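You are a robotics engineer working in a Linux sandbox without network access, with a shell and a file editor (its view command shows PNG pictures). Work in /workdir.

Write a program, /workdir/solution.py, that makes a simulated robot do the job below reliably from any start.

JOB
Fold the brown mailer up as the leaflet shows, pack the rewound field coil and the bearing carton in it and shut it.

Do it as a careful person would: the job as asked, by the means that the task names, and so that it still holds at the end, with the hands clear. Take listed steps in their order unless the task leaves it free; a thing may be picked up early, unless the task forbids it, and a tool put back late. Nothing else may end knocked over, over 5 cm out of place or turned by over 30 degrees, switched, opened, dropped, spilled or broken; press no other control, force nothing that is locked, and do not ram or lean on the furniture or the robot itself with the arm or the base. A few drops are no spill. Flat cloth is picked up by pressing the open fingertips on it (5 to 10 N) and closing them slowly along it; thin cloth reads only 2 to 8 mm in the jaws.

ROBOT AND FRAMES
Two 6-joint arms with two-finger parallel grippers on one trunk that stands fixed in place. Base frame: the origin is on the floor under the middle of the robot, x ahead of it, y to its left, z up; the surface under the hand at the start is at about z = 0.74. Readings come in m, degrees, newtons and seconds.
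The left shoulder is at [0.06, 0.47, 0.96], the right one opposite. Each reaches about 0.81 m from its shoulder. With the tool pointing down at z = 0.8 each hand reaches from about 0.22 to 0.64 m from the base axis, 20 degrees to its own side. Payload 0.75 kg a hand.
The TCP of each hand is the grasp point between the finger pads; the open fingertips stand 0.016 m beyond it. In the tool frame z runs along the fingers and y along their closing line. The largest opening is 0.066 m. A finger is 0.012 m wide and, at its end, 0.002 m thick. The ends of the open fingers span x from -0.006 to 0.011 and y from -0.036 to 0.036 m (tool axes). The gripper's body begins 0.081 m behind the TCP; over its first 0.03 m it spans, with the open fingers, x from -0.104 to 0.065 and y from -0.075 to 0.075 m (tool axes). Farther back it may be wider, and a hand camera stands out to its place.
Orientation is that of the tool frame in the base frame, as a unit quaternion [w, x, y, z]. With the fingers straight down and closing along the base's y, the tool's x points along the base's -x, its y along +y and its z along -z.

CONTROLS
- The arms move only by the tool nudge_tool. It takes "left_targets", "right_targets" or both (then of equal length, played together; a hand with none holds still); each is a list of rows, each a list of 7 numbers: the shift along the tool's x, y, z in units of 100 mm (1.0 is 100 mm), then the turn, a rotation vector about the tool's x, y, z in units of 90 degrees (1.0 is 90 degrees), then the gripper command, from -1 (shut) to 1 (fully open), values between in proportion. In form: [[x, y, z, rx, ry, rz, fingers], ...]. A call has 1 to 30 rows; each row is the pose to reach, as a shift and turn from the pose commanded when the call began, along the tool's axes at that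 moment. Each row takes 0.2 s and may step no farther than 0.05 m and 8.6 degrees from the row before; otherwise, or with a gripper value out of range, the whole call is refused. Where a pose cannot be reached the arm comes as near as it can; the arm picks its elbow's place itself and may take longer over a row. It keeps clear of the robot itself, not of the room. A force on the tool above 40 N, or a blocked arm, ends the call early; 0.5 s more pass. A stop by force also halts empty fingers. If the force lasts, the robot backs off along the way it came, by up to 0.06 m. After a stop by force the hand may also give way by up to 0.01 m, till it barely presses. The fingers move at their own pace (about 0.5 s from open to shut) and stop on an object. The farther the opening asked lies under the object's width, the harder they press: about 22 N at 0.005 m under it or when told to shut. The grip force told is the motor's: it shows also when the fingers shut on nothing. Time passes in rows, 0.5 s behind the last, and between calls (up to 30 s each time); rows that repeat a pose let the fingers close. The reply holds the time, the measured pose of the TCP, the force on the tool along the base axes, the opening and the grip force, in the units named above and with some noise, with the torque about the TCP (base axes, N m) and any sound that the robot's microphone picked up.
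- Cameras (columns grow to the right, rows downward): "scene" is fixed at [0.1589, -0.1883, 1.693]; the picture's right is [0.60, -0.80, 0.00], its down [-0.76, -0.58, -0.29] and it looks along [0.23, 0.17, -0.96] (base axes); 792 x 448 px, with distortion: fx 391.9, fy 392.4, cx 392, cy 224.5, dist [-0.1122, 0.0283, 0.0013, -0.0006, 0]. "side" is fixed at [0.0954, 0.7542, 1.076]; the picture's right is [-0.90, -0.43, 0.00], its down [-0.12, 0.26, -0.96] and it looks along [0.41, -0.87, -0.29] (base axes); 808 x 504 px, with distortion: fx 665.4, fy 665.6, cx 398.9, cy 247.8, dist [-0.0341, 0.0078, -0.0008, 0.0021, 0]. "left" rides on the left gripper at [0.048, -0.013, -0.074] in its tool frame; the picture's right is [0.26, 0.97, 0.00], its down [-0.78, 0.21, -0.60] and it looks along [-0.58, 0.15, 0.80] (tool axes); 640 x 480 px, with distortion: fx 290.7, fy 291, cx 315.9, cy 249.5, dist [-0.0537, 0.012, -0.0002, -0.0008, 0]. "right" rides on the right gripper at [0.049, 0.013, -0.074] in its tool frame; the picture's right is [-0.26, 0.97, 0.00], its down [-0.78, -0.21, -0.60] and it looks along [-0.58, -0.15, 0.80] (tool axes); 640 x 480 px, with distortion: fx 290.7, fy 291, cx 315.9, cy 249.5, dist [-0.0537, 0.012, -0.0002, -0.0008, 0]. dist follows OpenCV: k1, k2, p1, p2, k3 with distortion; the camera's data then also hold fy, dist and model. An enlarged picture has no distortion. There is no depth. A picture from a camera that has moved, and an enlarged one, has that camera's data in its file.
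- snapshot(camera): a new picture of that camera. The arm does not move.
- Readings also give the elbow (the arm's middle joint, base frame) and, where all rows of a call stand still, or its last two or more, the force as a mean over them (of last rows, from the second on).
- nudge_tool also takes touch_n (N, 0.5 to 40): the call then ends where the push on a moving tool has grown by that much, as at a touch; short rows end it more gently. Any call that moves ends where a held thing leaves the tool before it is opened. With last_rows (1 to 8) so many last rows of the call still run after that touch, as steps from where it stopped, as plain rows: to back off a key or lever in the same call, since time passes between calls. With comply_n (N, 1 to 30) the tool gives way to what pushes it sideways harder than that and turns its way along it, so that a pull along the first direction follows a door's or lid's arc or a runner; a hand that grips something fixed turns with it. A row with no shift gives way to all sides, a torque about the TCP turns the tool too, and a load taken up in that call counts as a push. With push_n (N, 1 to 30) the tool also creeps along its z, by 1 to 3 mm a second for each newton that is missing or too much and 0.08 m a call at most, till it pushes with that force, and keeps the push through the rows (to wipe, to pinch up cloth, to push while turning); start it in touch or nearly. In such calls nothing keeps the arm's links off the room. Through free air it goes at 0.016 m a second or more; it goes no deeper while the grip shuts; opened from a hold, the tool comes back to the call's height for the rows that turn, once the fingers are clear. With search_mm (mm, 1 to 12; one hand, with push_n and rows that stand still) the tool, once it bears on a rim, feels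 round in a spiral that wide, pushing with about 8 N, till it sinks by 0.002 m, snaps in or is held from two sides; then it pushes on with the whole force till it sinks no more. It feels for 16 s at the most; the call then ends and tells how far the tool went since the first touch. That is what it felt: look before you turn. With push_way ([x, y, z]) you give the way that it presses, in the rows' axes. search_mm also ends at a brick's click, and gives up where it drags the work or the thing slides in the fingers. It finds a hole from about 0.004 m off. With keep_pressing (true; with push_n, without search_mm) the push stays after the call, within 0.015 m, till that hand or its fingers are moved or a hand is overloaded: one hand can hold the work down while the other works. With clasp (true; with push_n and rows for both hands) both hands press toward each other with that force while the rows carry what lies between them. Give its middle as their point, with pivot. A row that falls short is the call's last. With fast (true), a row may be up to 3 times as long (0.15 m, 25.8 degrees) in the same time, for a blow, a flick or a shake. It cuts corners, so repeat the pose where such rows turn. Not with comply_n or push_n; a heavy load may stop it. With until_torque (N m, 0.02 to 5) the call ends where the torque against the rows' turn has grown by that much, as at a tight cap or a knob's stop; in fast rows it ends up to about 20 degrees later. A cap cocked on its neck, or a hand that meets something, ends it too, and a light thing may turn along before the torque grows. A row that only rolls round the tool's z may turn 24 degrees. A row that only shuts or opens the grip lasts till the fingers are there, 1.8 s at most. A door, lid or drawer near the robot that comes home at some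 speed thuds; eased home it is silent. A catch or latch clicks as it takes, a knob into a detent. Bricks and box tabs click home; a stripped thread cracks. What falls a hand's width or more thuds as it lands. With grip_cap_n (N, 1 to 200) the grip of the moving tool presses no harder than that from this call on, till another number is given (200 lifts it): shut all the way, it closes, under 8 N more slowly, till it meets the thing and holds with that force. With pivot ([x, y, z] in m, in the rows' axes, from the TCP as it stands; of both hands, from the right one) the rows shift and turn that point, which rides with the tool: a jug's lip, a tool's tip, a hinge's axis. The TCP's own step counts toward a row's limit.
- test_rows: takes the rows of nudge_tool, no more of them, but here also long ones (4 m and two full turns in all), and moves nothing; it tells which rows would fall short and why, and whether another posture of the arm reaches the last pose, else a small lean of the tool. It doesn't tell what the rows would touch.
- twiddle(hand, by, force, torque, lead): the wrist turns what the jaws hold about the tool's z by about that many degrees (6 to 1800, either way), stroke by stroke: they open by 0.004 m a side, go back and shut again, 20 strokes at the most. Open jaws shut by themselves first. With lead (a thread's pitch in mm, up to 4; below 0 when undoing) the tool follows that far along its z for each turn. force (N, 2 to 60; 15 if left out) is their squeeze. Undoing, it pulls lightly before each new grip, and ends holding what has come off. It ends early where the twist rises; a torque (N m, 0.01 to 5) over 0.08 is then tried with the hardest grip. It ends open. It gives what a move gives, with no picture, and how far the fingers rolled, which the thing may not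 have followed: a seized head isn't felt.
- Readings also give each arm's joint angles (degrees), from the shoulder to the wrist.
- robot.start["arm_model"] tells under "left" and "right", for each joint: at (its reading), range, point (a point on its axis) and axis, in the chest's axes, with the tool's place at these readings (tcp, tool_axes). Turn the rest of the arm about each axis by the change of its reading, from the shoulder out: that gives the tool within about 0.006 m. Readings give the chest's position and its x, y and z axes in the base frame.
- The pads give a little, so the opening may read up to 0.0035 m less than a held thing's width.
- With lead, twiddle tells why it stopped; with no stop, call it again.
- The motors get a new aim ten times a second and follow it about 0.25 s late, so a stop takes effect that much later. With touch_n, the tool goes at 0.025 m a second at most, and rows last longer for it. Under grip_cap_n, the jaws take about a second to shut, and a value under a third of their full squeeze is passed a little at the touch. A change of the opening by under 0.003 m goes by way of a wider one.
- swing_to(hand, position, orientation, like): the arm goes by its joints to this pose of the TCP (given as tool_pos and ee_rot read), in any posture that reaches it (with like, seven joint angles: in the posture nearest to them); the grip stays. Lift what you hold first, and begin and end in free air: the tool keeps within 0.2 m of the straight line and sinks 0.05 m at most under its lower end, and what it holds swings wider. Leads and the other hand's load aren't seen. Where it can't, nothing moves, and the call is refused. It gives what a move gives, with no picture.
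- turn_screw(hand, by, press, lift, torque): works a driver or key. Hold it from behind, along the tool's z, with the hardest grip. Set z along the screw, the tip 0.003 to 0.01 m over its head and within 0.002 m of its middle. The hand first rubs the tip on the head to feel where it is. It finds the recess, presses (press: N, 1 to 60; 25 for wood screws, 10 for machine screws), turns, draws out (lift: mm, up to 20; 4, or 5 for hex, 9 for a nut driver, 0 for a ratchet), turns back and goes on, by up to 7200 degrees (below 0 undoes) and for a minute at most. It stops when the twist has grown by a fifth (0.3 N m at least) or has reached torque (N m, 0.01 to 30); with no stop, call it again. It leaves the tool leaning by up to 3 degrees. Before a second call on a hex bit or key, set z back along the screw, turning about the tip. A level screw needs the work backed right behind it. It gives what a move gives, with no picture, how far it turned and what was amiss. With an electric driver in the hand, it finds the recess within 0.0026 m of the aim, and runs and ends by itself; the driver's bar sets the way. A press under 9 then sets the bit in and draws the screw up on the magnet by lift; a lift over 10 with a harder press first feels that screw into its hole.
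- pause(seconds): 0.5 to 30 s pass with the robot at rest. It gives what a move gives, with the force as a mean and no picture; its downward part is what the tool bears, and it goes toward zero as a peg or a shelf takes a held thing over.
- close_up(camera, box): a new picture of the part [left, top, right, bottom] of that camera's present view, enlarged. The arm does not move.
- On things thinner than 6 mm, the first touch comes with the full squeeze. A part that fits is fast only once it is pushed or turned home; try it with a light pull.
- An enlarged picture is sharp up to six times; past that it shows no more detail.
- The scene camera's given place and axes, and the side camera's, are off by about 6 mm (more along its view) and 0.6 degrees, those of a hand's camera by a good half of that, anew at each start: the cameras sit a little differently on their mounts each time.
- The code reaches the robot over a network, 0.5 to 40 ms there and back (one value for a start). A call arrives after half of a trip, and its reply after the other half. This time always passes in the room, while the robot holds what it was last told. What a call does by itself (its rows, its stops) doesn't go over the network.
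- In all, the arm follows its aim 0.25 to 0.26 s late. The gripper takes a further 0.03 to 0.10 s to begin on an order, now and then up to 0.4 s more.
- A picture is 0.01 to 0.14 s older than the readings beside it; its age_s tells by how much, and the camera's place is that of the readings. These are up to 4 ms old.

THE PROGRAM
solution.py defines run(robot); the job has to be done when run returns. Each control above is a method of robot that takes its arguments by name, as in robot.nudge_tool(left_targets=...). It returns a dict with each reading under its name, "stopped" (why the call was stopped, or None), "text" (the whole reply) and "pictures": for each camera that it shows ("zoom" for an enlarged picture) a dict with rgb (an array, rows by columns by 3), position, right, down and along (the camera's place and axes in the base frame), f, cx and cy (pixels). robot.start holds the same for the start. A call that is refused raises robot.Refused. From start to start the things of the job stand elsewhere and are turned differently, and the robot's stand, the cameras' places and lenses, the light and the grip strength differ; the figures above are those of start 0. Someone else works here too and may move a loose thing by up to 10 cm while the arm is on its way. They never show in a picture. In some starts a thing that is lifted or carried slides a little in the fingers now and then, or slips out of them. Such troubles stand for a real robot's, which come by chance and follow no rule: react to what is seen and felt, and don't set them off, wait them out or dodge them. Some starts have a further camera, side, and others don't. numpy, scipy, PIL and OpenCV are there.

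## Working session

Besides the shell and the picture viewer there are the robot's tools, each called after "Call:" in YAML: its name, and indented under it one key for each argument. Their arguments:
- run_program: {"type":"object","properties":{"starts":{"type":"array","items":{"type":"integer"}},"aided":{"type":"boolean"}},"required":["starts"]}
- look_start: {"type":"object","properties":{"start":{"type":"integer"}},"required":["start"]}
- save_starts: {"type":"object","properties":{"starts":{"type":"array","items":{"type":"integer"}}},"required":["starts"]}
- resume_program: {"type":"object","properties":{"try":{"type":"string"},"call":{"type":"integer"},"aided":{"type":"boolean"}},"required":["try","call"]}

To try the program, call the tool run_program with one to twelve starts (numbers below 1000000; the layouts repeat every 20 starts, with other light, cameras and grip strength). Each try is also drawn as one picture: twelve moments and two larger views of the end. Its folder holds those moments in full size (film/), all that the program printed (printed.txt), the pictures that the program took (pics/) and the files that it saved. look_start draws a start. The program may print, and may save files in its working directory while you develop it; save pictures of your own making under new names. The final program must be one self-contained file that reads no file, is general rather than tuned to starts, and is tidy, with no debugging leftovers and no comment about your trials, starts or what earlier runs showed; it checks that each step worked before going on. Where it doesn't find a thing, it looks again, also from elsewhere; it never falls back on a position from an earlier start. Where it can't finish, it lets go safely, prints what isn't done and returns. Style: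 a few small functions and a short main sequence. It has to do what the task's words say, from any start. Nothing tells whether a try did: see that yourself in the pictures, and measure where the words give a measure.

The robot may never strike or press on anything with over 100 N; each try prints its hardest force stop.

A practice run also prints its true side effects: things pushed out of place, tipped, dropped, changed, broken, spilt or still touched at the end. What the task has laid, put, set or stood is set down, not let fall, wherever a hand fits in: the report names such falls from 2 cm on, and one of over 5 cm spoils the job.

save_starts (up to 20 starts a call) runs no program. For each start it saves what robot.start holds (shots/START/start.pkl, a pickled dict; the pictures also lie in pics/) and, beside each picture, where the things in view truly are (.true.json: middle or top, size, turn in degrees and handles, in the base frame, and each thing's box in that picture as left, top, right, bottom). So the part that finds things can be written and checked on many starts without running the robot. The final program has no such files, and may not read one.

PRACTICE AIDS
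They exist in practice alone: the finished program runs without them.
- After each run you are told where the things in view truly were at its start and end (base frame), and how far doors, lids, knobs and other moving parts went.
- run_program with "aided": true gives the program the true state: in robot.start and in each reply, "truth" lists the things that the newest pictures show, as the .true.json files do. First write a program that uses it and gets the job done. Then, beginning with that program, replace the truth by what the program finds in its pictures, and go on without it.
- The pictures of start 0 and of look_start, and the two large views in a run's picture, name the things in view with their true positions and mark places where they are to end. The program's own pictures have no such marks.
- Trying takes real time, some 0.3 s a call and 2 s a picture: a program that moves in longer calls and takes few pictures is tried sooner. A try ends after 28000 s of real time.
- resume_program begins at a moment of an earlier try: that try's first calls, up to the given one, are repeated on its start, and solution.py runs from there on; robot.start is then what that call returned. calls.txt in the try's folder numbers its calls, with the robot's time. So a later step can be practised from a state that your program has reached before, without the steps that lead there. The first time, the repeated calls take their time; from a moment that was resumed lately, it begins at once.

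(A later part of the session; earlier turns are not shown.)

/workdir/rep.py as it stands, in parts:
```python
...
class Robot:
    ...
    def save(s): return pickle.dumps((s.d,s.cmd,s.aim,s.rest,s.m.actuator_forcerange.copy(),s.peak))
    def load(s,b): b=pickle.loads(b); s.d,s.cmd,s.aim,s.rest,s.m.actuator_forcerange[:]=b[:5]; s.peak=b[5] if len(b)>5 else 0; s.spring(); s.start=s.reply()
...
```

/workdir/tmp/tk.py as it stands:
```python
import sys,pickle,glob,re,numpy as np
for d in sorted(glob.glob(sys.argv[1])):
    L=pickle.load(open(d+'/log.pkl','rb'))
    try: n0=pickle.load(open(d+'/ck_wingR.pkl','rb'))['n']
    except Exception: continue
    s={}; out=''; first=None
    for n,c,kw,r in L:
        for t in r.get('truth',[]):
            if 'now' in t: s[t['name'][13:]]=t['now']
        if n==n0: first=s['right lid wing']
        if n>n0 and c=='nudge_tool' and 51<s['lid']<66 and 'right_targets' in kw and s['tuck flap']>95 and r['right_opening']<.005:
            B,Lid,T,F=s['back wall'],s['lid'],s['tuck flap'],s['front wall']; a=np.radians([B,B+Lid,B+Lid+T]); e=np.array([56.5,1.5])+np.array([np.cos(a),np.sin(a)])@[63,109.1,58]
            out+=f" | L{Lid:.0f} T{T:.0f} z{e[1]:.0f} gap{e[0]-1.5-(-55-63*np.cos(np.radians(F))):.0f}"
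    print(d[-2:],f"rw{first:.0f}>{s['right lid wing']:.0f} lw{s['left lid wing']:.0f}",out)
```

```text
truly, at the end (base frame, m): brown mailer middle [0.35, 0.036, 0.741], turned -91.0 degrees; rewound field coil middle [0.359, 0.07, 0.751], turned 179.0 degrees; brown mailer inside top [0.354, 0.036, 0.743], turned -91.0 degrees; bearing carton middle [0.358, 0.008, 0.751], turned 178.0 degrees; red link plug middle [0.36, 0.349, 0.762], turned -90.0 degrees; brown mailer left wall top middle [0.351, 0.126, 0.805], turned to 85.5 degrees (shut 90.0, open 0.0); yellow pilot lamp middle [0.42, 0.351, 0.763], turned -90.0 degrees; blue link plug middle [0.36, 0.395, 0.762], turned -90.0 degrees; brown mailer left outer wall middle [0.351, 0.13, 0.773], turned to 89.6 degrees (shut 90.0, open 0.0); brown mailer left front ear middle [0.316, 0.127, 0.774], turned to 89.7 degrees (shut 90.0, open 0.0); brown mailer left inner wall middle [0.351, 0.122, 0.774], turned to 93.8 degrees (shut 90.0, open 0.0); brown mailer left back ear middle [0.382, 0.126, 0.771], turned to 89.5 degrees (shut 90.0, open 0.0); brown mailer left lid wing middle [0.352, 0.114, 0.779], turned to 101.1 degrees (shut 90.0, open 0.0); red pilot lamp middle [0.42, 0.395, 0.763], turned -90.0 degrees; brown mailer right wall top middle [0.348, -0.054, 0.805], turned to 83.4 degrees (shut 90.0, open 0.0); lamp block middle [0.39, 0.395, 0.747], turned -90.0 degrees
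truly, parts that move: brown mailer right inner wall turns from 90 (shut) to 0 (open) degrees: 0 at the start, 0 to 107.3 on the way, 95.9 at the end; brown mailer right wall top turns from 90 (shut) to 0 (open) degrees: 0 at the start, 0 to 98.3 on the way, 83.4 at the end; brown mailer back wall turns from 90 (shut) to 0 (open) degrees: -0 at the start, -0.1 to 134.7 on the way, 91.1 at the end; brown mailer front wall turns from 90 (shut) to 0 (open) degrees: -0 at the start, -0 to 146.8 on the way, 83.6 at the end; brown mailer left outer wall turns from 90 (shut) to 0 (open) degrees: -0 at the start, -0 to 90.6 on the way, 89.6 at the end; brown mailer right outer wall turns from 90 (shut) to 0 (open) degrees: -0 at the start, -0 to 90.5 on the way, 89.6 at the end; brown mailer left back ear turns from 90 (shut) to 0 (open) degrees: 0 at the start, -28 to 151.1 on the way, 89.5 at the end; brown mailer left front ear turns from 90 (shut) to 0 (open) degrees: -0 at the start, -27.9 to 150.1 on the way, 89.7 at the end

start 7951: the program ran to its end; ended at 1069 s after 585 calls; force stops 0; side effects: none; picture: runs/055_start7951/film.png
truly, at the start (base frame, m): brown mailer middle [0.326, 0.068, 0.741], turned -72.0 degrees; rewound field coil middle [0.378, -0.264, 0.748], turned 74.0 degrees; brown mailer inside top [0.33, 0.069, 0.743], turned -72.0 degrees; bearing carton middle [0.498, -0.265, 0.748], turned -146.0 degrees; brown mailer back wall middle [0.41, 0.095, 0.741], turned to -0.0 degrees (shut 90.0, open 0.0); brown mailer left outer wall middle [0.288, 0.187, 0.741], turned to -0.0 degrees (shut 90.0, open 0.0); brown mailer left back ear middle [0.374, 0.204, 0.741], turned to 0.0 degrees (shut 90.0, open 0.0);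 brown mailer front wall middle [0.243, 0.041, 0.741], turned to 0.0 degrees (shut 90.0, open 0.0); brown mailer left wall top middle [0.277, 0.22, 0.741], turned to 0.0 degrees (shut 90.0, open 0.0); brown mailer left front ear middle [0.209, 0.151, 0.741], turned to -0.0 degrees (shut 90.0, open 0.0); brown mailer right outer wall middle [0.364, -0.051, 0.741], turned to -0.0 degrees (shut 90.0, open 0.0); brown mailer lid middle [0.492, 0.121, 0.741], turned to -0.0 degrees (shut 90.0, open 0.0); brown mailer right back ear middle [0.444, -0.015, 0.741], turned to 0.0 degrees (shut 90.0, open 0.0); brown mailer right inner wall middle [0.385, -0.117, 0.741], turned to 0.0 degrees (shut 90.0, open 0.0); brown mailer left inner wall middle [0.267, 0.253, 0.741], turned to 0.0 degrees (shut 90.0, open 0.0); brown mailer left lid wing middle [0.46, 0.221, 0.741], turned to 0.0 degrees (shut 90.0, open 0.0)
truly, at the end (base frame, m): brown mailer middle [0.354, 0.045, 0.741], turned -85.0 degrees; rewound field coil middle [0.36, 0.081, 0.751], turned -177.0 degrees; brown mailer inside top [0.358, 0.045, 0.743], turned -85.0 degrees; bearing carton middle [0.367, 0.018, 0.751], turned -175.0 degrees; yellow pilot lamp middle [0.37, 0.351, 0.763], turned -90.0 degrees; red link plug middle [0.31, 0.349, 0.762], turned -90.0 degrees; brown mailer left wall top middle [0.347, 0.135, 0.805], turned to 88.8 degrees (shut 90.0, open 0.0); brown mailer left outer wall middle [0.346, 0.138, 0.773], turned to 89.6 degrees (shut 90.0, open 0.0); red pilot lamp middle [0.37, 0.395, 0.763], turned -90.0 degrees; brown mailer left back ear middle [0.377, 0.137, 0.771], turned to 89.5 degrees (shut 90.0, open 0.0); brown mailer left inner wall middle [0.347, 0.131, 0.774], turned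 to 90.6 degrees (shut 90.0, open 0.0); blue link plug middle [0.31, 0.395, 0.762], turned -90.0 degrees; brown mailer left lid wing middle [0.348, 0.125, 0.779], turned to 94.0 degrees (shut 90.0, open 0.0); brown mailer left front ear middle [0.312, 0.132, 0.774], turned to 89.5 degrees (shut 90.0, open 0.0); lamp block middle [0.34, 0.395, 0.747], turned -90.0 degrees; brown mailer right wall top middle [0.362, -0.045, 0.805], turned to 80.5 degrees (shut 90.0, open 0.0)
truly, parts that move: brown mailer back wall turns from 90 (shut) to 0 (open) degrees: -0 at the start, -0.1 to 142.4 on the way, 91.2 at the end; brown mailer left outer wall turns from 90 (shut) to 0 (open) degrees: -0 at the start, -0 to 90.8 on the way, 89.6 at the end; brown mailer left back ear turns from 90 (shut) to 0 (open) degrees: 0 at the start, -27.9 to 148.8 on the way, 89.5 at the end; brown mailer front wall turns from 90 (shut) to 0 (open) degrees: 0 at the start, 0 to 144.8 on the way, 83.9 at the end; brown mailer left wall top turns from 90 (shut) to 0 (open) degrees: 0 at the start, -0.5 to 99.6 on the way, 88.8 at the end; brown mailer left front ear turns from 90 (shut) to 0 (open) degrees: -0 at the start, -23.2 to 149.1 on the way, 89.5 at the end; brown mailer right outer wall turns from 90 (shut) to 0 (open) degrees: -0 at the start, -0 to 90.4 on the way, 89.6 at the end; brown mailer lid turns from 90 (shut) to 0 (open) degrees: -0 at the start, -3 to 91.2 on the way, 91.2 at the end

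start 9072: the program ran to its end; ended at 1102 s after 632 calls; force stops 0; side effects: none; picture: runs/055_start9072/film.png
truly, at the start (base frame, m): brown mailer middle [0.325, 0.065, 0.741], turned -58.0 degrees; rewound field coil middle [0.327, -0.199, 0.748], turned -5.0 degrees; brown mailer inside top [0.329, 0.067, 0.743], turned -58.0 degrees; bearing carton middle [0.461, -0.206, 0.748], turned 80.0 degrees; brown mailer back wall middle [0.4, 0.112, 0.741], turned to -0.0 degrees (shut 90.0, open 0.0); brown mailer front wall middle [0.251, 0.018, 0.741], turned to 0.0 degrees (shut 90.0, open 0.0); brown mailer left outer wall middle [0.259, 0.171, 0.741], turned to -0.0 degrees (shut 90.0, open 0.0); brown mailer left back ear middle [0.337, 0.208, 0.741], turned to 0.0 degrees (shut 90.0, open 0.0); brown mailer right outer wall middle [0.392, -0.041, 0.741], turned to -0.0 degrees (shut 90.0, open 0.0); brown mailer right back ear middle [0.46, 0.014, 0.741], turned to 0.0 degrees (shut 90.0, open 0.0); brown mailer lid middle [0.473, 0.158, 0.741], turned to -0.0 degrees (shut 90.0, open 0.0); brown mailer left front ear middle [0.191, 0.116, 0.741], turned to -0.0 degrees (shut 90.0, open 0.0); brown mailer left wall top middle [0.24, 0.2, 0.741], turned to 0.0 degrees (shut 90.0, open 0.0); brown mailer right front ear middle [0.313, -0.079, 0.741], turned to -0.0 degrees (shut 90.0, open 0.0); brown mailer right wall top middle [0.411, -0.07, 0.741], turned to 0.0 degrees (shut 90.0, open 0.0); brown mailer left lid wing middle [0.417, 0.247, 0.741], turned to 0.0 degrees (shut 90.0, open 0.0)
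truly, at the end (base frame, m): brown mailer middle [0.339, 0.041, 0.741], turned -85.0 degrees; rewound field coil middle [0.345, 0.08, 0.751], turned -177.0 degrees; brown mailer inside top [0.343, 0.042, 0.743], turned -85.0 degrees; bearing carton middle [0.349, 0.014, 0.751], turned 96.0 degrees; brown mailer left wall top middle [0.332, 0.131, 0.805], turned to 81.4 degrees (shut 90.0, open 0.0); brown mailer left outer wall middle [0.331, 0.135, 0.773], turned to 89.6 degrees (shut 90.0, open 0.0); brown mailer left back ear middle [0.363, 0.134, 0.771], turned to 89.5 degrees (shut 90.0, open 0.0); brown mailer left inner wall middle [0.332, 0.128, 0.775], turned to 97.9 degrees (shut 90.0, open 0.0); brown mailer left lid wing middle [0.334, 0.122, 0.779], turned to 91.9 degrees (shut 90.0, open 0.0); brown mailer left front ear middle [0.297, 0.128, 0.774], turned to 89.5 degrees (shut 90.0, open 0.0); yellow pilot lamp middle [0.32, 0.401, 0.763], turned -90.0 degrees; red link plug middle [0.26, 0.399, 0.762], turned -90.0 degrees; brown mailer right wall top middle [0.346, -0.049, 0.805], turned to 86.7 degrees (shut 90.0, open 0.0); brown mailer right outer wall middle [0.346, -0.052, 0.773], turned to 89.6 degrees (shut 90.0, open 0.0); brown mailer right front ear middle [0.311, -0.051, 0.774], turned to 89.6 degrees (shut 90.0, open 0.0); red pilot lamp middle [0.32, 0.445, 0.763], turned -90.0 degrees
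truly, parts that move: brown mailer back wall turns from 90 (shut) to 0 (open) degrees: -0 at the start, -0 to 148.1 on the way, 91 at the end; brown mailer front wall turns from 90 (shut) to 0 (open) degrees: 0 at the start, 0 to 146.5 on the way, 83.7 at the end; brown mailer left outer wall turns from 90 (shut) to 0 (open) degrees: -0 at the start, -0 to 90.8 on the way, 89.6 at the end; brown mailer left back ear turns from 90 (shut) to 0 (open) degrees: 0 at the start, -27.8 to 148.5 on the way, 89.5 at the end; brown mailer right outer wall turns from 90 (shut) to 0 (open) degrees: -0 at the start, -0 to 90.4 on the way, 89.6 at the end; brown mailer right back ear turns from 90 (shut) to 0 (open) degrees: 0 at the start, -27.8 to 149.2 on the way, 89.5 at the end; brown mailer lid turns from 90 (shut) to 0 (open) degrees: -0 at the start, -3.1 to 91.4 on the way, 91.4 at the end; brown mailer left front ear turns from 90 (shut) to 0 (open) degrees: -0 at the start, -27.9 to 150.1 on the way, 89.5 at the end

start 10194: the program ran to its end; ended at 1043 s after 573 calls; force stops 0; side effects: none; picture: runs/055_start10194/film.png
truly, at the start (base frame, m): brown mailer middle [0.341, 0.061, 0.741], turned -69.0 degrees; rewound field coil middle [0.521, -0.225, 0.748], turned -3.0 degrees; brown mailer inside top [0.345, 0.062, 0.743], turned -69.0 degrees; bearing carton middle [0.347, -0.245, 0.748], turned -27.0 degrees; brown mailer back wall middle [0.423, 0.093, 0.741], turned to -0.0 degrees (shut 90.0, open 0.0); brown mailer front wall middle [0.259, 0.029, 0.741], turned to 0.0 degrees (shut 90.0, open 0.0); brown mailer right outer wall middle [0.386, -0.056, 0.741], turned to -0.0 degrees (shut 90.0, open 0.0); brown mailer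 left outer wall middle [0.295, 0.177, 0.741], turned to -0.0 degrees (shut 90.0, open 0.0); brown mailer right back ear middle [0.463, -0.015, 0.741], turned to 0.0 degrees (shut 90.0, open 0.0); brown mailer right front ear middle [0.302, -0.078, 0.741], turned to -0.0 degrees (shut 90.0, open 0.0); brown mailer left back ear middle [0.38, 0.199, 0.741], turned to 0.0 degrees (shut 90.0, open 0.0); brown mailer left front ear middle [0.218, 0.136, 0.741], turned to -0.0 degrees (shut 90.0, open 0.0); brown mailer right wall top middle [0.399, -0.088, 0.741], turned to 0.0 degrees (shut 90.0, open 0.0); brown mailer left wall top middle [0.283, 0.21, 0.741], turned to 0.0 degrees (shut 90.0, open 0.0); brown mailer right inner wall middle [0.411, -0.12, 0.741], turned to 0.0 degrees (shut 90.0, open 0.0); brown mailer lid middle [0.503, 0.124, 0.741], turned to -0.0 degrees (shut 90.0, open 0.0)
truly, at the end (base frame, m): brown mailer middle [0.349, 0.048, 0.741], turned -87.0 degrees; rewound field coil middle [0.356, 0.083, 0.751], turned 2.0 degrees; brown mailer inside top [0.353, 0.048, 0.743], turned -87.0 degrees; bearing carton middle [0.36, 0.02, 0.751], turned -84.0 degrees; yellow pilot lamp middle [0.37, 0.351, 0.763], turned -90.0 degrees; red link plug middle [0.31, 0.349, 0.762], turned -90.0 degrees; brown mailer left wall top middle [0.344, 0.138, 0.805], turned to 81.0 degrees (shut 90.0, open 0.0); brown mailer left outer wall middle [0.344, 0.141, 0.773], turned to 89.6 degrees (shut 90.0, open 0.0); red pilot lamp middle [0.37, 0.395, 0.763], turned -90.0 degrees; blue link plug middle [0.31, 0.395, 0.762], turned -90.0 degrees; brown mailer left inner wall middle [0.344, 0.134, 0.775], turned to 98.3 degrees (shut 90.0, open 0.0); brown mailer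 left back ear middle [0.375, 0.139, 0.771], turned to 89.5 degrees (shut 90.0, open 0.0); brown mailer left lid wing middle [0.346, 0.129, 0.779], turned to 92.2 degrees (shut 90.0, open 0.0); brown mailer left front ear middle [0.309, 0.136, 0.774], turned to 89.5 degrees (shut 90.0, open 0.0); lamp block middle [0.34, 0.395, 0.747], turned -90.0 degrees; brown mailer right wall top middle [0.355, -0.042, 0.805], turned to 84.8 degrees (shut 90.0, open 0.0)
truly, parts that move: brown mailer back wall turns from 90 (shut) to 0 (open) degrees: -0 at the start, -0 to 148.2 on the way, 91.2 at the end; brown mailer front wall turns from 90 (shut) to 0 (open) degrees: 0 at the start, 0 to 145 on the way, 83.5 at the end; brown mailer right outer wall turns from 90 (shut) to 0 (open) degrees: -0 at the start, -0 to 90.4 on the way, 89.6 at the end; brown mailer left outer wall turns from 90 (shut) to 0 (open) degrees: -0 at the start, -0 to 90.5 on the way, 89.6 at the end; brown mailer right back ear turns from 90 (shut) to 0 (open) degrees: 0 at the start, -28 to 151.7 on the way, 89.5 at the end; brown mailer right front ear turns from 90 (shut) to 0 (open) degrees: -0 at the start, -23.7 to 147.5 on the way, 89.7 at the end; brown mailer left back ear turns from 90 (shut) to 0 (open) degrees: 0 at the start, -28 to 148.2 on the way, 89.5 at the end; brown mailer left front ear turns from 90 (shut) to 0 (open) degrees: -0 at the start, -23.7 to 149 on the way, 89.5 at the end

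start 11315: the program ran to its end; ended at 1005 s after 549 calls; force stops 0; side effects: none; picture: runs/055_start11315/film.png
truly, at the start (base frame, m): brown mailer middle [0.278, 0.011, 0.741], turned -90.0 degrees; rewound field coil middle [0.442, -0.24, 0.748], turned 140.0 degrees; brown mailer inside top [0.282, 0.011, 0.743], turned -90.0 degrees; bearing carton middle [0.226, -0.24, 0.748], turned 171.0 degrees; brown mailer back wall middle [0.366, 0.01, 0.741], turned to -0.0 degrees (shut 90.0, open 0.0); brown mailer left back ear middle [0.365, 0.125, 0.741], turned to 0.0 degrees (shut 90.0, open 0.0); brown mailer lid middle [0.452, 0.009, 0.741], turned to -0.0 degrees (shut 90.0, open 0.0); brown mailer left outer wall middle [0.279, 0.136, 0.741], turned to -0.0 degrees (shut 90.0, open 0.0); brown mailer left lid wing middle [0.453, 0.115, 0.741], turned to 0.0 degrees (shut 90.0, open 0.0); brown mailer right inner wall middle [0.276, -0.183, 0.741], turned to 0.0 degrees (shut 90.0, open 0.0); brown mailer right back ear middle [0.364, -0.105, 0.741], turned to -0.0 degrees (shut 90.0, open 0.0); brown mailer left wall top middle [0.279, 0.171, 0.741], turned to 0.0 degrees (shut 90.0, open 0.0); brown mailer right wall top middle [0.277, -0.149, 0.741], turned to -0.0 degrees (shut 90.0, open 0.0); brown mailer front wall middle [0.19, 0.011, 0.741], turned to -0.0 degrees (shut 90.0, open 0.0); brown mailer right lid wing middle [0.452, -0.096, 0.742], turned to 0.0 degrees (shut 90.0, open 0.0); brown mailer right outer wall middle [0.277, -0.114, 0.741], turned to -0.0 degrees (shut 90.0, open 0.0)
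truly, at the end (base frame, m): brown mailer middle [0.356, 0.037, 0.741], turned -85.0 degrees; rewound field coil middle [0.362, 0.072, 0.751], turned -176.0 degrees; brown mailer inside top [0.36, 0.038, 0.743], turned -85.0 degrees; bearing carton middle [0.366, 0.01, 0.751], turned 4.0 degrees; yellow pilot lamp middle [0.32, 0.351, 0.763], turned -90.0 degrees; brown mailer left wall top middle [0.347, 0.127, 0.805], turned to 84.0 degrees (shut 90.0, open 0.0); red link plug middle [0.26, 0.349, 0.762], turned -90.0 degrees; brown mailer left outer wall middle [0.347, 0.13, 0.773], turned to 89.6 degrees (shut 90.0, open 0.0); red pilot lamp middle [0.32, 0.395, 0.763], turned -90.0 degrees; brown mailer left back ear middle [0.378, 0.13, 0.771], turned to 89.5 degrees (shut 90.0, open 0.0); brown mailer left inner wall middle [0.348, 0.123, 0.774], turned to 95.3 degrees (shut 90.0, open 0.0); brown mailer left lid wing middle [0.35, 0.115, 0.779], turned to 100.7 degrees (shut 90.0, open 0.0); brown mailer left front ear middle [0.313, 0.124, 0.774], turned to 89.5 degrees (shut 90.0, open 0.0); brown mailer right wall top middle [0.364, -0.053, 0.805], turned to 89.5 degrees (shut 90.0, open 0.0); blue link plug middle [0.26, 0.395, 0.762], turned -90.0 degrees; lamp block middle [0.29, 0.395, 0.747], turned -90.0 degrees
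truly, parts that move: brown mailer back wall turns from 90 (shut) to 0 (open) degrees: -0 at the start, -0 to 150.9 on the way, 90.8 at the end; brown mailer left back ear turns from 90 (shut) to 0 (open) degrees: 0 at the start, -39.1 to 149.6 on the way, 89.5 at the end; brown mailer lid turns from 90 (shut) to 0 (open) degrees: -0 at the start, -2.2 to 91.6 on the way, 91.6 at the end; brown mailer left outer wall turns from 90 (shut) to 0 (open) degrees: -0 at the start, -0 to 90.5 on the way, 89.6 at the end; brown mailer left lid wing turns from 90 (shut) to 0 (open) degrees: 0 at the start, 0 to 172 on the way, 100.7 at the end; brown mailer right inner wall turns from 90 (shut) to 0 (open) degrees: 0 at the start, 0 to 110.2 on the way, 89.9 at the end; brown mailer right back ear turns from 90 (shut) to 0 (open) degrees: -0 at the start, -39.1 to 150.9 on the way, 89.5 at the end; brown mailer left wall top turns from 90 (shut) to 0 (open) degrees: 0 at the start, -0.4 to 98.5 on the way, 84 at the end

start 12437: the program ran to its end; ended at 1016 s after 553 calls; force stops 0; side effects: none; picture: runs/055_start12437/film.png
truly, at the start (base frame, m): brown mailer middle [0.341, 0.041, 0.741], turned -99.0 degrees; rewound field coil middle [0.321, -0.257, 0.748], turned 3.0 degrees; brown mailer inside top [0.345, 0.04, 0.743], turned -99.0 degrees; bearing carton middle [0.431, -0.251, 0.748], turned 37.0 degrees; brown mailer back wall middle [0.428, 0.028, 0.741], turned to -0.0 degrees (shut 90.0, open 0.0); brown mailer front wall middle [0.254, 0.054, 0.741], turned to 0.0 degrees (shut 90.0, open 0.0); brown mailer left outer wall middle [0.359, 0.164, 0.741], turned to -0.0 degrees (shut 90.0, open 0.0); brown mailer left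 back ear middle [0.443, 0.142, 0.741], turned to 0.0 degrees (shut 90.0, open 0.0); brown mailer left front ear middle [0.272, 0.167, 0.741], turned to -0.0 degrees (shut 90.0, open 0.0); brown mailer right outer wall middle [0.322, -0.083, 0.741], turned to -0.0 degrees (shut 90.0, open 0.0); brown mailer left wall top middle [0.364, 0.199, 0.741], turned to 0.0 degrees (shut 90.0, open 0.0); brown mailer right back ear middle [0.409, -0.086, 0.741], turned to 0.0 degrees (shut 90.0, open 0.0); brown mailer right front ear middle [0.238, -0.06, 0.741], turned to -0.0 degrees (shut 90.0, open 0.0); brown mailer lid middle [0.513, 0.015, 0.741], turned to -0.0 degrees (shut 90.0, open 0.0); brown mailer left inner wall middle [0.369, 0.233, 0.741], turned to 0.0 degrees (shut 90.0, open 0.0); brown mailer right wall top middle [0.317, -0.117, 0.741], turned to 0.0 degrees (shut 90.0, open 0.0)
truly, at the end (base frame, m): brown mailer middle [0.35, 0.038, 0.741], turned -88.0 degrees; rewound field coil middle [0.356, 0.075, 0.751], turned -180.0 degrees; brown mailer inside top [0.354, 0.038, 0.743], turned -88.0 degrees; bearing carton middle [0.36, 0.012, 0.751], turned -88.0 degrees; yellow pilot lamp middle [0.37, 0.351, 0.763], turned -90.0 degrees; red link plug middle [0.31, 0.349, 0.762], turned -90.0 degrees; brown mailer left wall top middle [0.347, 0.129, 0.805], turned to 80.9 degrees (shut 90.0, open 0.0); red pilot lamp middle [0.37, 0.395, 0.763], turned -90.0 degrees; brown mailer left outer wall middle [0.347, 0.132, 0.773], turned to 89.6 degrees (shut 90.0, open 0.0); blue link plug middle [0.31, 0.395, 0.762], turned -90.0 degrees; brown mailer left inner wall middle [0.347, 0.125, 0.775], turned to 98.4 degrees (shut 90.0, open 0.0); brown mailer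 left back ear middle [0.378, 0.129, 0.771], turned to 89.5 degrees (shut 90.0, open 0.0); brown mailer left lid wing middle [0.348, 0.119, 0.779], turned to 92.3 degrees (shut 90.0, open 0.0); brown mailer left front ear middle [0.312, 0.127, 0.774], turned to 89.5 degrees (shut 90.0, open 0.0); lamp block middle [0.34, 0.395, 0.747], turned -90.0 degrees; brown mailer right wall top middle [0.353, -0.052, 0.805], turned to 85.1 degrees (shut 90.0, open 0.0)
truly, parts that move: brown mailer back wall turns from 90 (shut) to 0 (open) degrees: -0 at the start, -0 to 134.4 on the way, 91.2 at the end; brown mailer front wall turns from 90 (shut) to 0 (open) degrees: 0 at the start, 0 to 144.8 on the way, 83.6 at the end; brown mailer left outer wall turns from 90 (shut) to 0 (open) degrees: -0 at the start, -0 to 90.9 on the way, 89.6 at the end; brown mailer left back ear turns from 90 (shut) to 0 (open) degrees: 0 at the start, -28.5 to 150 on the way, 89.5 at the end; brown mailer left front ear turns from 90 (shut) to 0 (open) degrees: -0 at the start, -23.3 to 149.3 on the way, 89.5 at the end; brown mailer right outer wall turns from 90 (shut) to 0 (open) degrees: -0 at the start, -0 to 90.4 on the way, 89.6 at the end; brown mailer left wall top turns from 90 (shut) to 0 (open) degrees: 0 at the start, -0.4 to 99 on the way, 80.9 at the end; brown mailer right back ear turns from 90 (shut) to 0 (open) degrees: 0 at the start, -28.5 to 147.7 on the way, 89.8 at the end

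start 13558: the program ran to its end; ended at 986 s after 537 calls; force stops 0; side effects: none; picture: runs/055_start13558/film.png
truly, at the start (base frame, m): brown mailer middle [0.321, 0.079, 0.741], turned -106.0 degrees; rewound field coil middle [0.536, -0.235, 0.748], turned 105.0 degrees; brown mailer inside top [0.325, 0.078, 0.743], turned -106.0 degrees; bearing carton middle [0.399, -0.268, 0.748], turned -93.0 degrees; brown mailer back wall middle [0.406, 0.055, 0.741], turned to -0.0 degrees (shut 90.0, open 0.0); brown mailer front wall middle [0.237, 0.104, 0.741], turned to 0.0 degrees (shut 90.0, open 0.0); brown mailer right outer wall middle [0.287, -0.041, 0.741], turned to -0.0 degrees (shut 90.0, open 0.0); brown mailer right back ear middle [0.373, -0.055, 0.741], turned to 0.0 degrees (shut 90.0, open 0.0); brown mailer left outer wall middle [0.356, 0.199, 0.741], turned to -0.0 degrees (shut 90.0, open 0.0); brown mailer left back ear middle [0.437, 0.165, 0.741], turned to 0.0 degrees (shut 90.0, open 0.0); brown mailer lid middle [0.489, 0.031, 0.741], turned to -0.0 degrees (shut 90.0, open 0.0); brown mailer right front ear middle [0.206, -0.007, 0.741], turned to -0.0 degrees (shut 90.0, open 0.0); brown mailer right wall top middle [0.277, -0.074, 0.741], turned to 0.0 degrees (shut 90.0, open 0.0); brown mailer left front ear middle [0.27, 0.214, 0.741], turned to -0.0 degrees (shut 90.0, open 0.0); brown mailer left wall top middle [0.366, 0.233, 0.741], turned to 0.0 degrees (shut 90.0, open 0.0); brown mailer right inner wall middle [0.267, -0.107, 0.741], turned to 0.0 degrees (shut 90.0, open 0.0)
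truly, at the end (base frame, m): brown mailer middle [0.356, 0.047, 0.741], turned -87.0 degrees; rewound field coil middle [0.361, 0.081, 0.751], turned -176.0 degrees; brown mailer inside top [0.36, 0.047, 0.743], turned -87.0 degrees; bearing carton middle [0.364, 0.019, 0.751], turned -175.0 degrees; yellow pilot lamp middle [0.37, 0.351, 0.763], turned -90.0 degrees; red link plug middle [0.31, 0.349, 0.762], turned -90.0 degrees; brown mailer left wall top middle [0.351, 0.137, 0.805], turned to 85.6 degrees (shut 90.0, open 0.0); red pilot lamp middle [0.37, 0.395, 0.763], turned -90.0 degrees; blue link plug middle [0.31, 0.395, 0.762], turned -90.0 degrees; brown mailer left outer wall middle [0.351, 0.14, 0.773], turned to 89.6 degrees (shut 90.0, open 0.0); brown mailer left inner wall middle [0.351, 0.133, 0.774], turned to 93.7 degrees (shut 90.0, open 0.0); brown mailer left front ear middle [0.316, 0.135, 0.774], turned to 89.5 degrees (shut 90.0, open 0.0); brown mailer left lid wing middle [0.353, 0.128, 0.779], turned to 91.5 degrees (shut 90.0, open 0.0); brown mailer left back ear middle [0.382, 0.138, 0.771], turned to 89.5 degrees (shut 90.0, open 0.0); lamp block middle [0.34, 0.395, 0.747], turned -90.0 degrees; brown mailer right wall top middle [0.362, -0.043, 0.805], turned to 82.7 degrees (shut 90.0, open 0.0)
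truly, parts that move: brown mailer back wall turns from 90 (shut) to 0 (open) degrees: -0 at the start, -0 to 134.1 on the way, 91.1 at the end; brown mailer front wall turns from 90 (shut) to 0 (open) degrees: 0 at the start, 0 to 145.5 on the way, 83.6 at the end; brown mailer right outer wall turns from 90 (shut) to 0 (open) degrees: -0 at the start, -0 to 90.4 on the way, 89.6 at the end; brown mailer right back ear turns from 90 (shut) to 0 (open) degrees: 0 at the start, -27.8 to 148.4 on the way, 89.5 at the end; brown mailer left outer wall turns from 90 (shut) to 0 (open) degrees: -0 at the start, -0 to 90.4 on the way, 89.6 at the end; brown mailer left back ear turns from 90 (shut) to 0 (open) degrees: 0 at the start, -27.8 to 148 on the way, 89.5 at the end; brown mailer lid turns from 90 (shut) to 0 (open) degrees: -0 at the start, -3.3 to 91.3 on the way, 91.3 at the end; brown mailer right front ear turns from 90 (shut) to 0 (open) degrees: -0 at the start, -25.1 to 149.6 on the way, 89.5 at the end
```

```bash
cd /workdir; cp solution.py old/solution_055.py; d=runs/055_start1200; ls $d $d/film; ls $d/pics | wc -l; ls $d/pics | tail -6; wc -c runs/055_*/printed.txt | tail -13; python3 -c "
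from PIL import Image; print(Image.open('$d/film.png').size)"; tail -5 $d/calls.txt | cut -c1-250
```

```text
runs/055_start1200:
calls.txt
film
film.png
pics
printed.txt
solution.py

runs/055_start1200/film:
00_0s.png
01_47s.png
02_83s.png
03_120s.png
04_183s.png
05_260s.png
06_333s.png
07_467s.png
08_650s.png
09_809s.png
10_949s.png
11_1066s.png
270
632_right.json
632_right.png
634_left.json
634_left.png
635_right.json
635_right.png
0 runs/055_start10194/printed.txt
0 runs/055_start11315/printed.txt
0 runs/055_start1200/printed.txt
0 runs/055_start12437/printed.txt
0 runs/055_start13558/printed.txt
0 runs/055_start2341/printed.txt
0 runs/055_start3463/printed.txt
0 runs/055_start4586/printed.txt
0 runs/055_start5707/printed.txt
0 runs/055_start6830/printed.txt
0 runs/055_start7951/printed.txt
0 runs/055_start9072/printed.txt
0 total
(1280, 1000)
577 1061.4 s snapshot
578 1063.5 s nudge_tool
579 1063.5 s snapshot
580 1063.5 s snapshot
581 1065.6 s nudge_tool
```

View /workdir/runs/055_start1200/film.png

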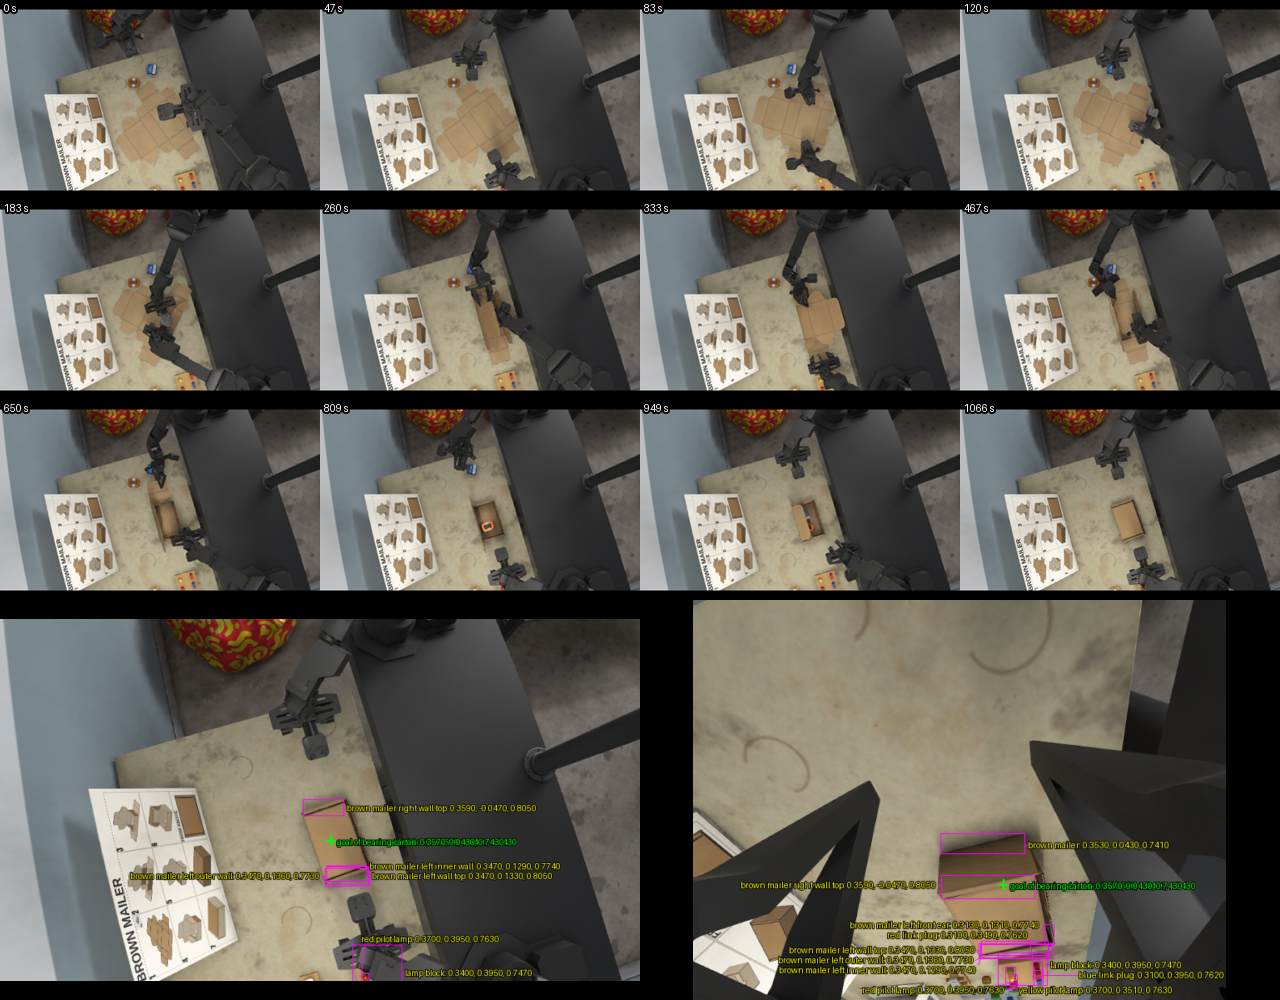

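```bash
cd /workdir; cat > tmp/ends.py <<'E'
import sys,glob,os,json,numpy as np
from PIL import Image,ImageDraw
ds=sorted(glob.glob(sys.argv[1]),key=lambda d:int(d.split('start')[1])); W,H=320,240; cols=4
M=Image.new('RGB',(W*cols,H*((len(ds)+cols-1)//cols)))
for k,d in enumerate(ds):
    fs=sorted(glob.glob(d+'/pics/*_right.png'),key=lambda f:int(os.path.basename(f).split('_')[0]))
    f=[f for f in fs if json.load(open(f[:-3]+'json'))['position'][2]>1.03][-1]; c=json.load(open(f[:-3]+'json'))
    p=np.array([.35,.04,.785])-c['position']; x,y,z=[p@c[a] for a in('right','down','along')]; u,v=c['cx']+c['f']*x/z,c['cy']+c['f']*y/z
    im=Image.open(f).convert('RGB').crop((int(u-120),int(v-90),int(u+120),int(v+90))).resize((W,H),Image.LANCZOS); ImageDraw.Draw(im).text((3,3),d.split('start')[1],fill='yellow'); M.paste(im,(W*(k%cols),H*(k//cols)))
M.save('tmp/a.png')
E
python3 tmp/ends.py 'runs/055_*'
```

```text
(no output)
```

View /workdir/tmp/a.png

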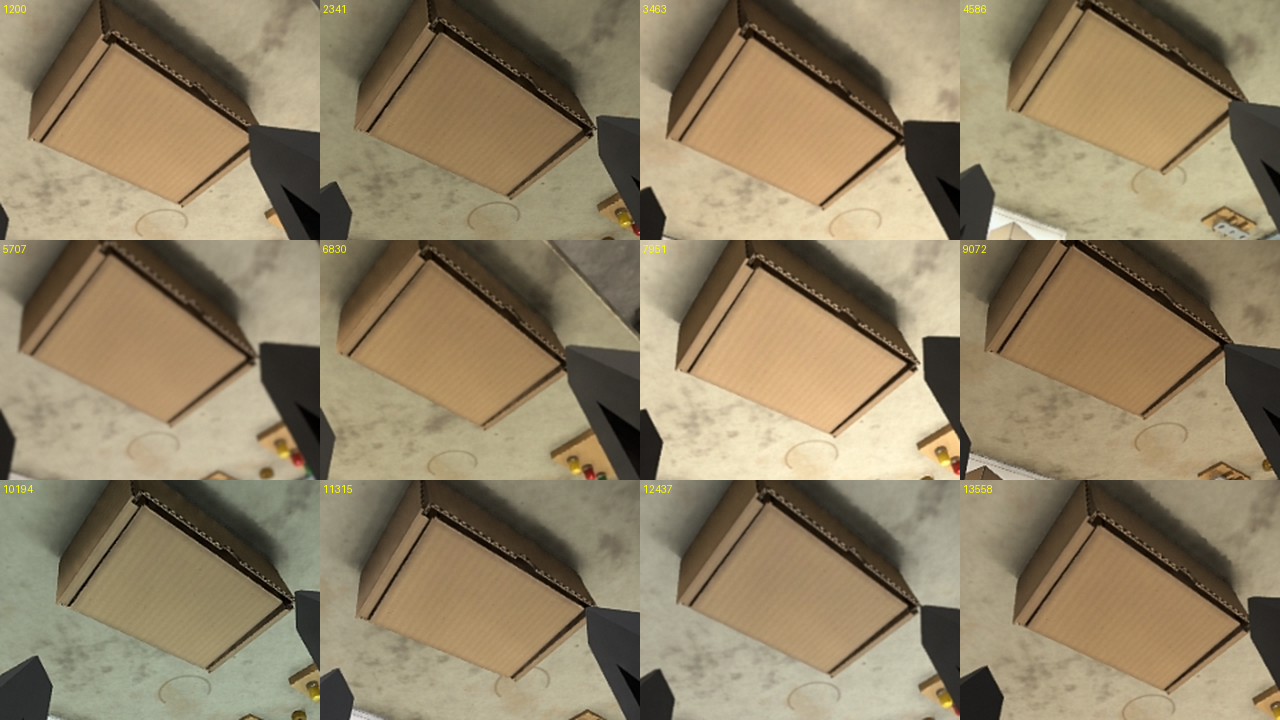

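```bash
cd /workdir; cut -d' ' -f4- runs/055_*/calls.txt | sort | uniq -c | sort -rn | head; python3 - <<'E'
import glob,re
for d in sorted(glob.glob('/workdir/runs/055_*'),key=lambda d:int(d.split('start')[1])):
    L=[l.split() for l in open(d+'/calls.txt') if l[0].isdigit()]; s=''.join(l[3][0] for l in L); t=[float(l[1]) for l in L]
    ends=[m.end() for m in re.finditer('ssnssn(?!ss)',s)]; out=[]; a=0
    for e in ends:
        seg=s[a:e-6]; out.append(f"{seg.count('n')}"+'p'*seg.count('p')+('s'*seg.count('s') if seg.count('s')<5 else 'S')); a=e
    print(d.split('start')[1],' '.join(out))
E
python3 tmp/tk.py 'runs/054_*' | cut -c1-200
```

```text
   5152 nudge_tool
   1520 snapshot
    120 pause
1200 3ssss 3ss 2ss 6 6 6 14ps 17ps 9s 24ps 15ps 9s 19pps 19pps 19s 35s 19s 9s 35s 18sss 16sss 20s 23s 22ps 22ps
2341 3ssss 3ss 2ss 6 6 6 14ps 16ps 9s 23ps 15ps 9s 19pps 19pps 20s 35s 19s 35s 15sss 14sss 18s 22s 22ps 24ps
3463 3ssss 3ss 2ss 6 6 15ps 18ps 9s 22ps 15ps 9s 19pps 19pps 19s 35s 20s 35s 16sss 15sss 17s 22s 22ps 27ps
4586 3ssss 3ss 2ss 6 13ps 16ps 9s 23ps 15ps 9s 19pps 19pps 19s 35s 19s 36s 11s 16sss 14sss 19s 22s 22ps 26ps
5707 3ssss 3ss 2ss 6 6 6 14ps 17ps 10s 22ps 15ps 9s 19pps 19pps 20s 35s 19s 36s 15sss 15sss 18s 22s 22ps 27ps
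6830 3ssss 3ss 2ss 6 6 13ps 16ps 9s 23ps 15ps 9s 19pps 19pps 19s 36s 19s 35s 16sss 18sss 18s 22s 22ps 27ps
7951 3ssss 3ss 2ss 6 6 6 14ps 17ps 9s 22ps 15ps 9s 19pps 19pps 19s 35s 19s 35s 18sss 11ss 17sss 18s 22s 22ps 27ps
9072 3ssss 3ss 2ss 6 6 6 15ps 18ps 9s 22ps 15ps 11s 19pps 19pps 19s 35s 19s 37s 16sss 11ss 14sss 10s 18sss 20s 23s 23ps 25ps
10194 3ssss 3ss 2ss 6 6 6 13ps 16ps 9s 22ps 15ps 9s 19pps 19pps 19s 35s 19s 35s 16sss 16sss 18s 22s 22ps 9s 23ps
11315 3ssss 3ss 2ss 6 6 14ps 16ps 9s 22ps 15ps 9s 19pps 19pps 19s 35s 19s 35s 15sss 15sss 18s 22s 22ps 28ps
12437 3ssss 3ss 2ss 6 14ps 16ps 9s 22ps 15ps 9s 19pps 19pps 19s 35s 19s 35s 9s 16sss 15sss 19s 22s 22ps 26ps
13558 3ssss 3ss 2ss 6 14ps 16ps 9s 22ps 15ps 9s 19pps 19pps 19s 35s 19s 35s 18sss 17sss 18s 22s 22ps 23ps
29 rw103>102 lw93  | L57 T102 z68 gap2 | L54 T102 z72 gap3 | L64 T103 z54 gap3 | L63 T100 z55 gap1
13 rw102>102 lw92  | L55 T104 z70 gap4 | L54 T104 z72 gap5 | L63 T104 z56 gap5 | L64 T104 z53 gap5 | L64 T99 z54 gap1
04 rw103>102 lw92  | L55 T104 z71 gap5 | L63 T105 z56 gap5 | L65 T104 z52 gap6 | L65 T99 z53 gap1
16 rw102>102 lw92  | L56 T101 z70 gap2 | L55 T102 z72 gap3 | L64 T102 z54 gap4 | L65 T102 z53 gap3 | L65 T102 z53 gap3 | L65 T102 z52 gap4 | L64 T99 z53 gap1
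22 rw103>102 lw92  | L56 T103 z69 gap3 | L55 T103 z71 gap4 | L62 T104 z57 gap4 | L64 T104 z53 gap4 | L64 T100 z54 gap1
05 rw102>102 lw93  | L55 T104 z70 gap4 | L54 T104 z73 gap5 | L53 T104 z74 gap5 | L61 T105 z58 gap5 | L63 T104 z55 gap5 | L64 T104 z54 gap5 | L64 T100 z55 gap1
28 rw102>102 lw92  | L55 T103 z71 gap3 | L54 T103 z72 gap4 | L62 T103 z56 gap4 | L64 T103 z52 gap4 | L64 T100 z54 gap1
19 rw102>102 lw92  | L56 T104 z69 gap4 | L55 T104 z71 gap4 | L63 T104 z54 gap5 | L64 T104 z52 gap5 | L64 T100 z54 gap1
```

```bash
cd /workdir; cat > tmp/seg.py <<'E'
import sys,glob,os,re,json,numpy as np
from PIL import Image,ImageDraw
d=sys.argv[1]; a,b=map(int,sys.argv[2:4])
L=[l.split() for l in open(d+'/calls.txt') if l[0].isdigit()]; snaps=[(int(l[0]),float(l[1])) for l in L if l[3]=='snapshot']
fs=sorted(glob.glob(d+'/pics/*.png'),key=lambda f:int(os.path.basename(f).split('_')[0])); fs=[f for f in fs if not os.path.basename(f).startswith('000')]
print(len(snaps),len(fs)); assert len(snaps)==len(fs)
sel=[(n,t,f) for (n,t),f in zip(snaps,fs) if a<=n<=b and 'right' in f and json.load(open(f[:-3]+'json'))['position'][2]<1.03]
W,H=320,240; cols=4; M=Image.new('RGB',(W*cols,H*((len(sel)+cols-1)//cols)))
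for k,(n,t,f) in enumerate(sel):
    im=Image.open(f).convert('RGB').resize((W,H)); ImageDraw.Draw(im).text((3,3),f'{n} t{t}',fill='red'); M.paste(im,(W*(k%cols),H*(k//cols)))
M.save(sys.argv[4])
E
for s in 7951 9072; do echo $s; awk '$1>395 && $1<520 {printf "%s%s ", substr($4,1,1), ($4=="snapshot"? $1:"")}' runs/055_start$s/calls.txt | tr -d ' '; echo; done; python3 tmp/seg.py runs/055_start9072 400 510 tmp/a.png
```

```text
7951
ns397nns400nnnnns406nnnnnnnnns416s417ns419s420nnns424nnns428nnnnnns435s436ns438s439nnns443nns446nnnnnns453nnnnnnns461s462ns464s465nns468nnnnnnnnnnnnnnnnns486s487ns489s490nns493nnnnnnnnnnnnnnnnnnnnns515s516ns518s519
9072
s396ns398s399nns402nns405nnnnns411nnnnnnnns420s421ns423s424nns427nnnns432nnnnnns439s440ns442s443nns446nnnnns452nnnnnns459nns462s463ns465s466nns469nnnnnnnnns479s480ns482s483nns486nnnns491nnnnns497nnnnnnnns506s507ns509s510nns513nnnnnn
144 144
```

View /workdir/tmp/a.png

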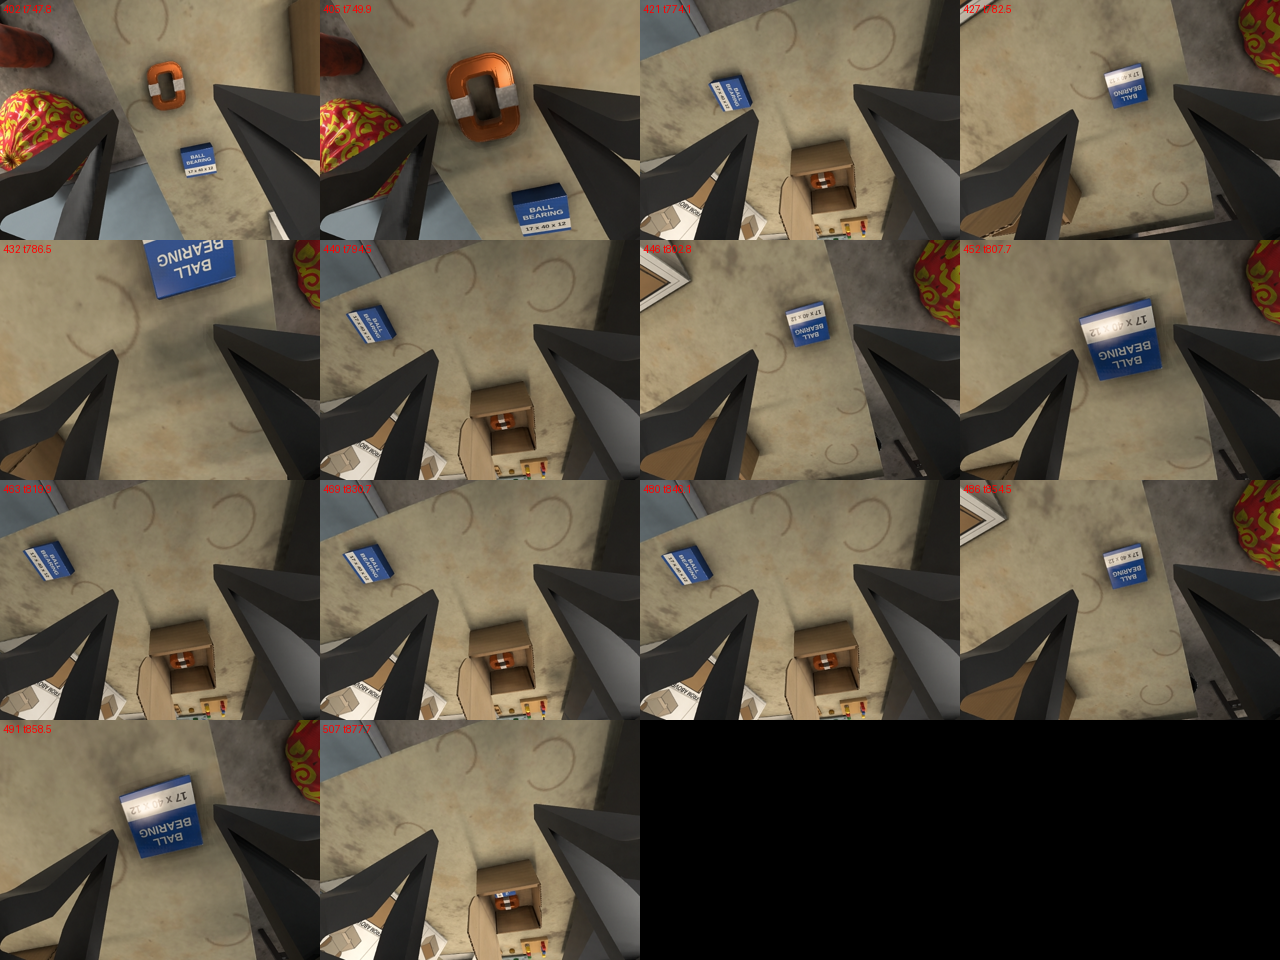

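```bash
cd /workdir; python3 tmp/seg.py runs/055_start7951 415 465 tmp/a.png; sed -n '452,462p' runs/055_start9072/calls.txt | tr '\n' ';'; echo; sed -n '491,499p' runs/055_start9072/calls.txt | tr '\n' ';'; ls runs/055_start9072/film
```

```text
132 132
452 807.7 s snapshot;453 808.9 s nudge_tool;454 810.0 s nudge_tool;455 810.9 s nudge_tool;456 812.9 s nudge_tool;457 813.6 s nudge_tool;458 815.1 s nudge_tool;459 815.1 s snapshot;460 816.5 s nudge_tool;461 819.8 s nudge_tool;462 819.8 s snapshot;
491 858.5 s snapshot;492 859.7 s nudge_tool;493 860.8 s nudge_tool;494 861.7 s nudge_tool;495 863.1 s nudge_tool;496 864.6 s nudge_tool;497 864.6 s snapshot;498 866.8 s nudge_tool;499 867.7 s nudge_tool;00_0s.png
01_52s.png
02_89s.png
03_137s.png
04_196s.png
05_279s.png
06_352s.png
07_490s.png
08_674s.png
09_831s.png
10_974s.png
11_1102s.png
```

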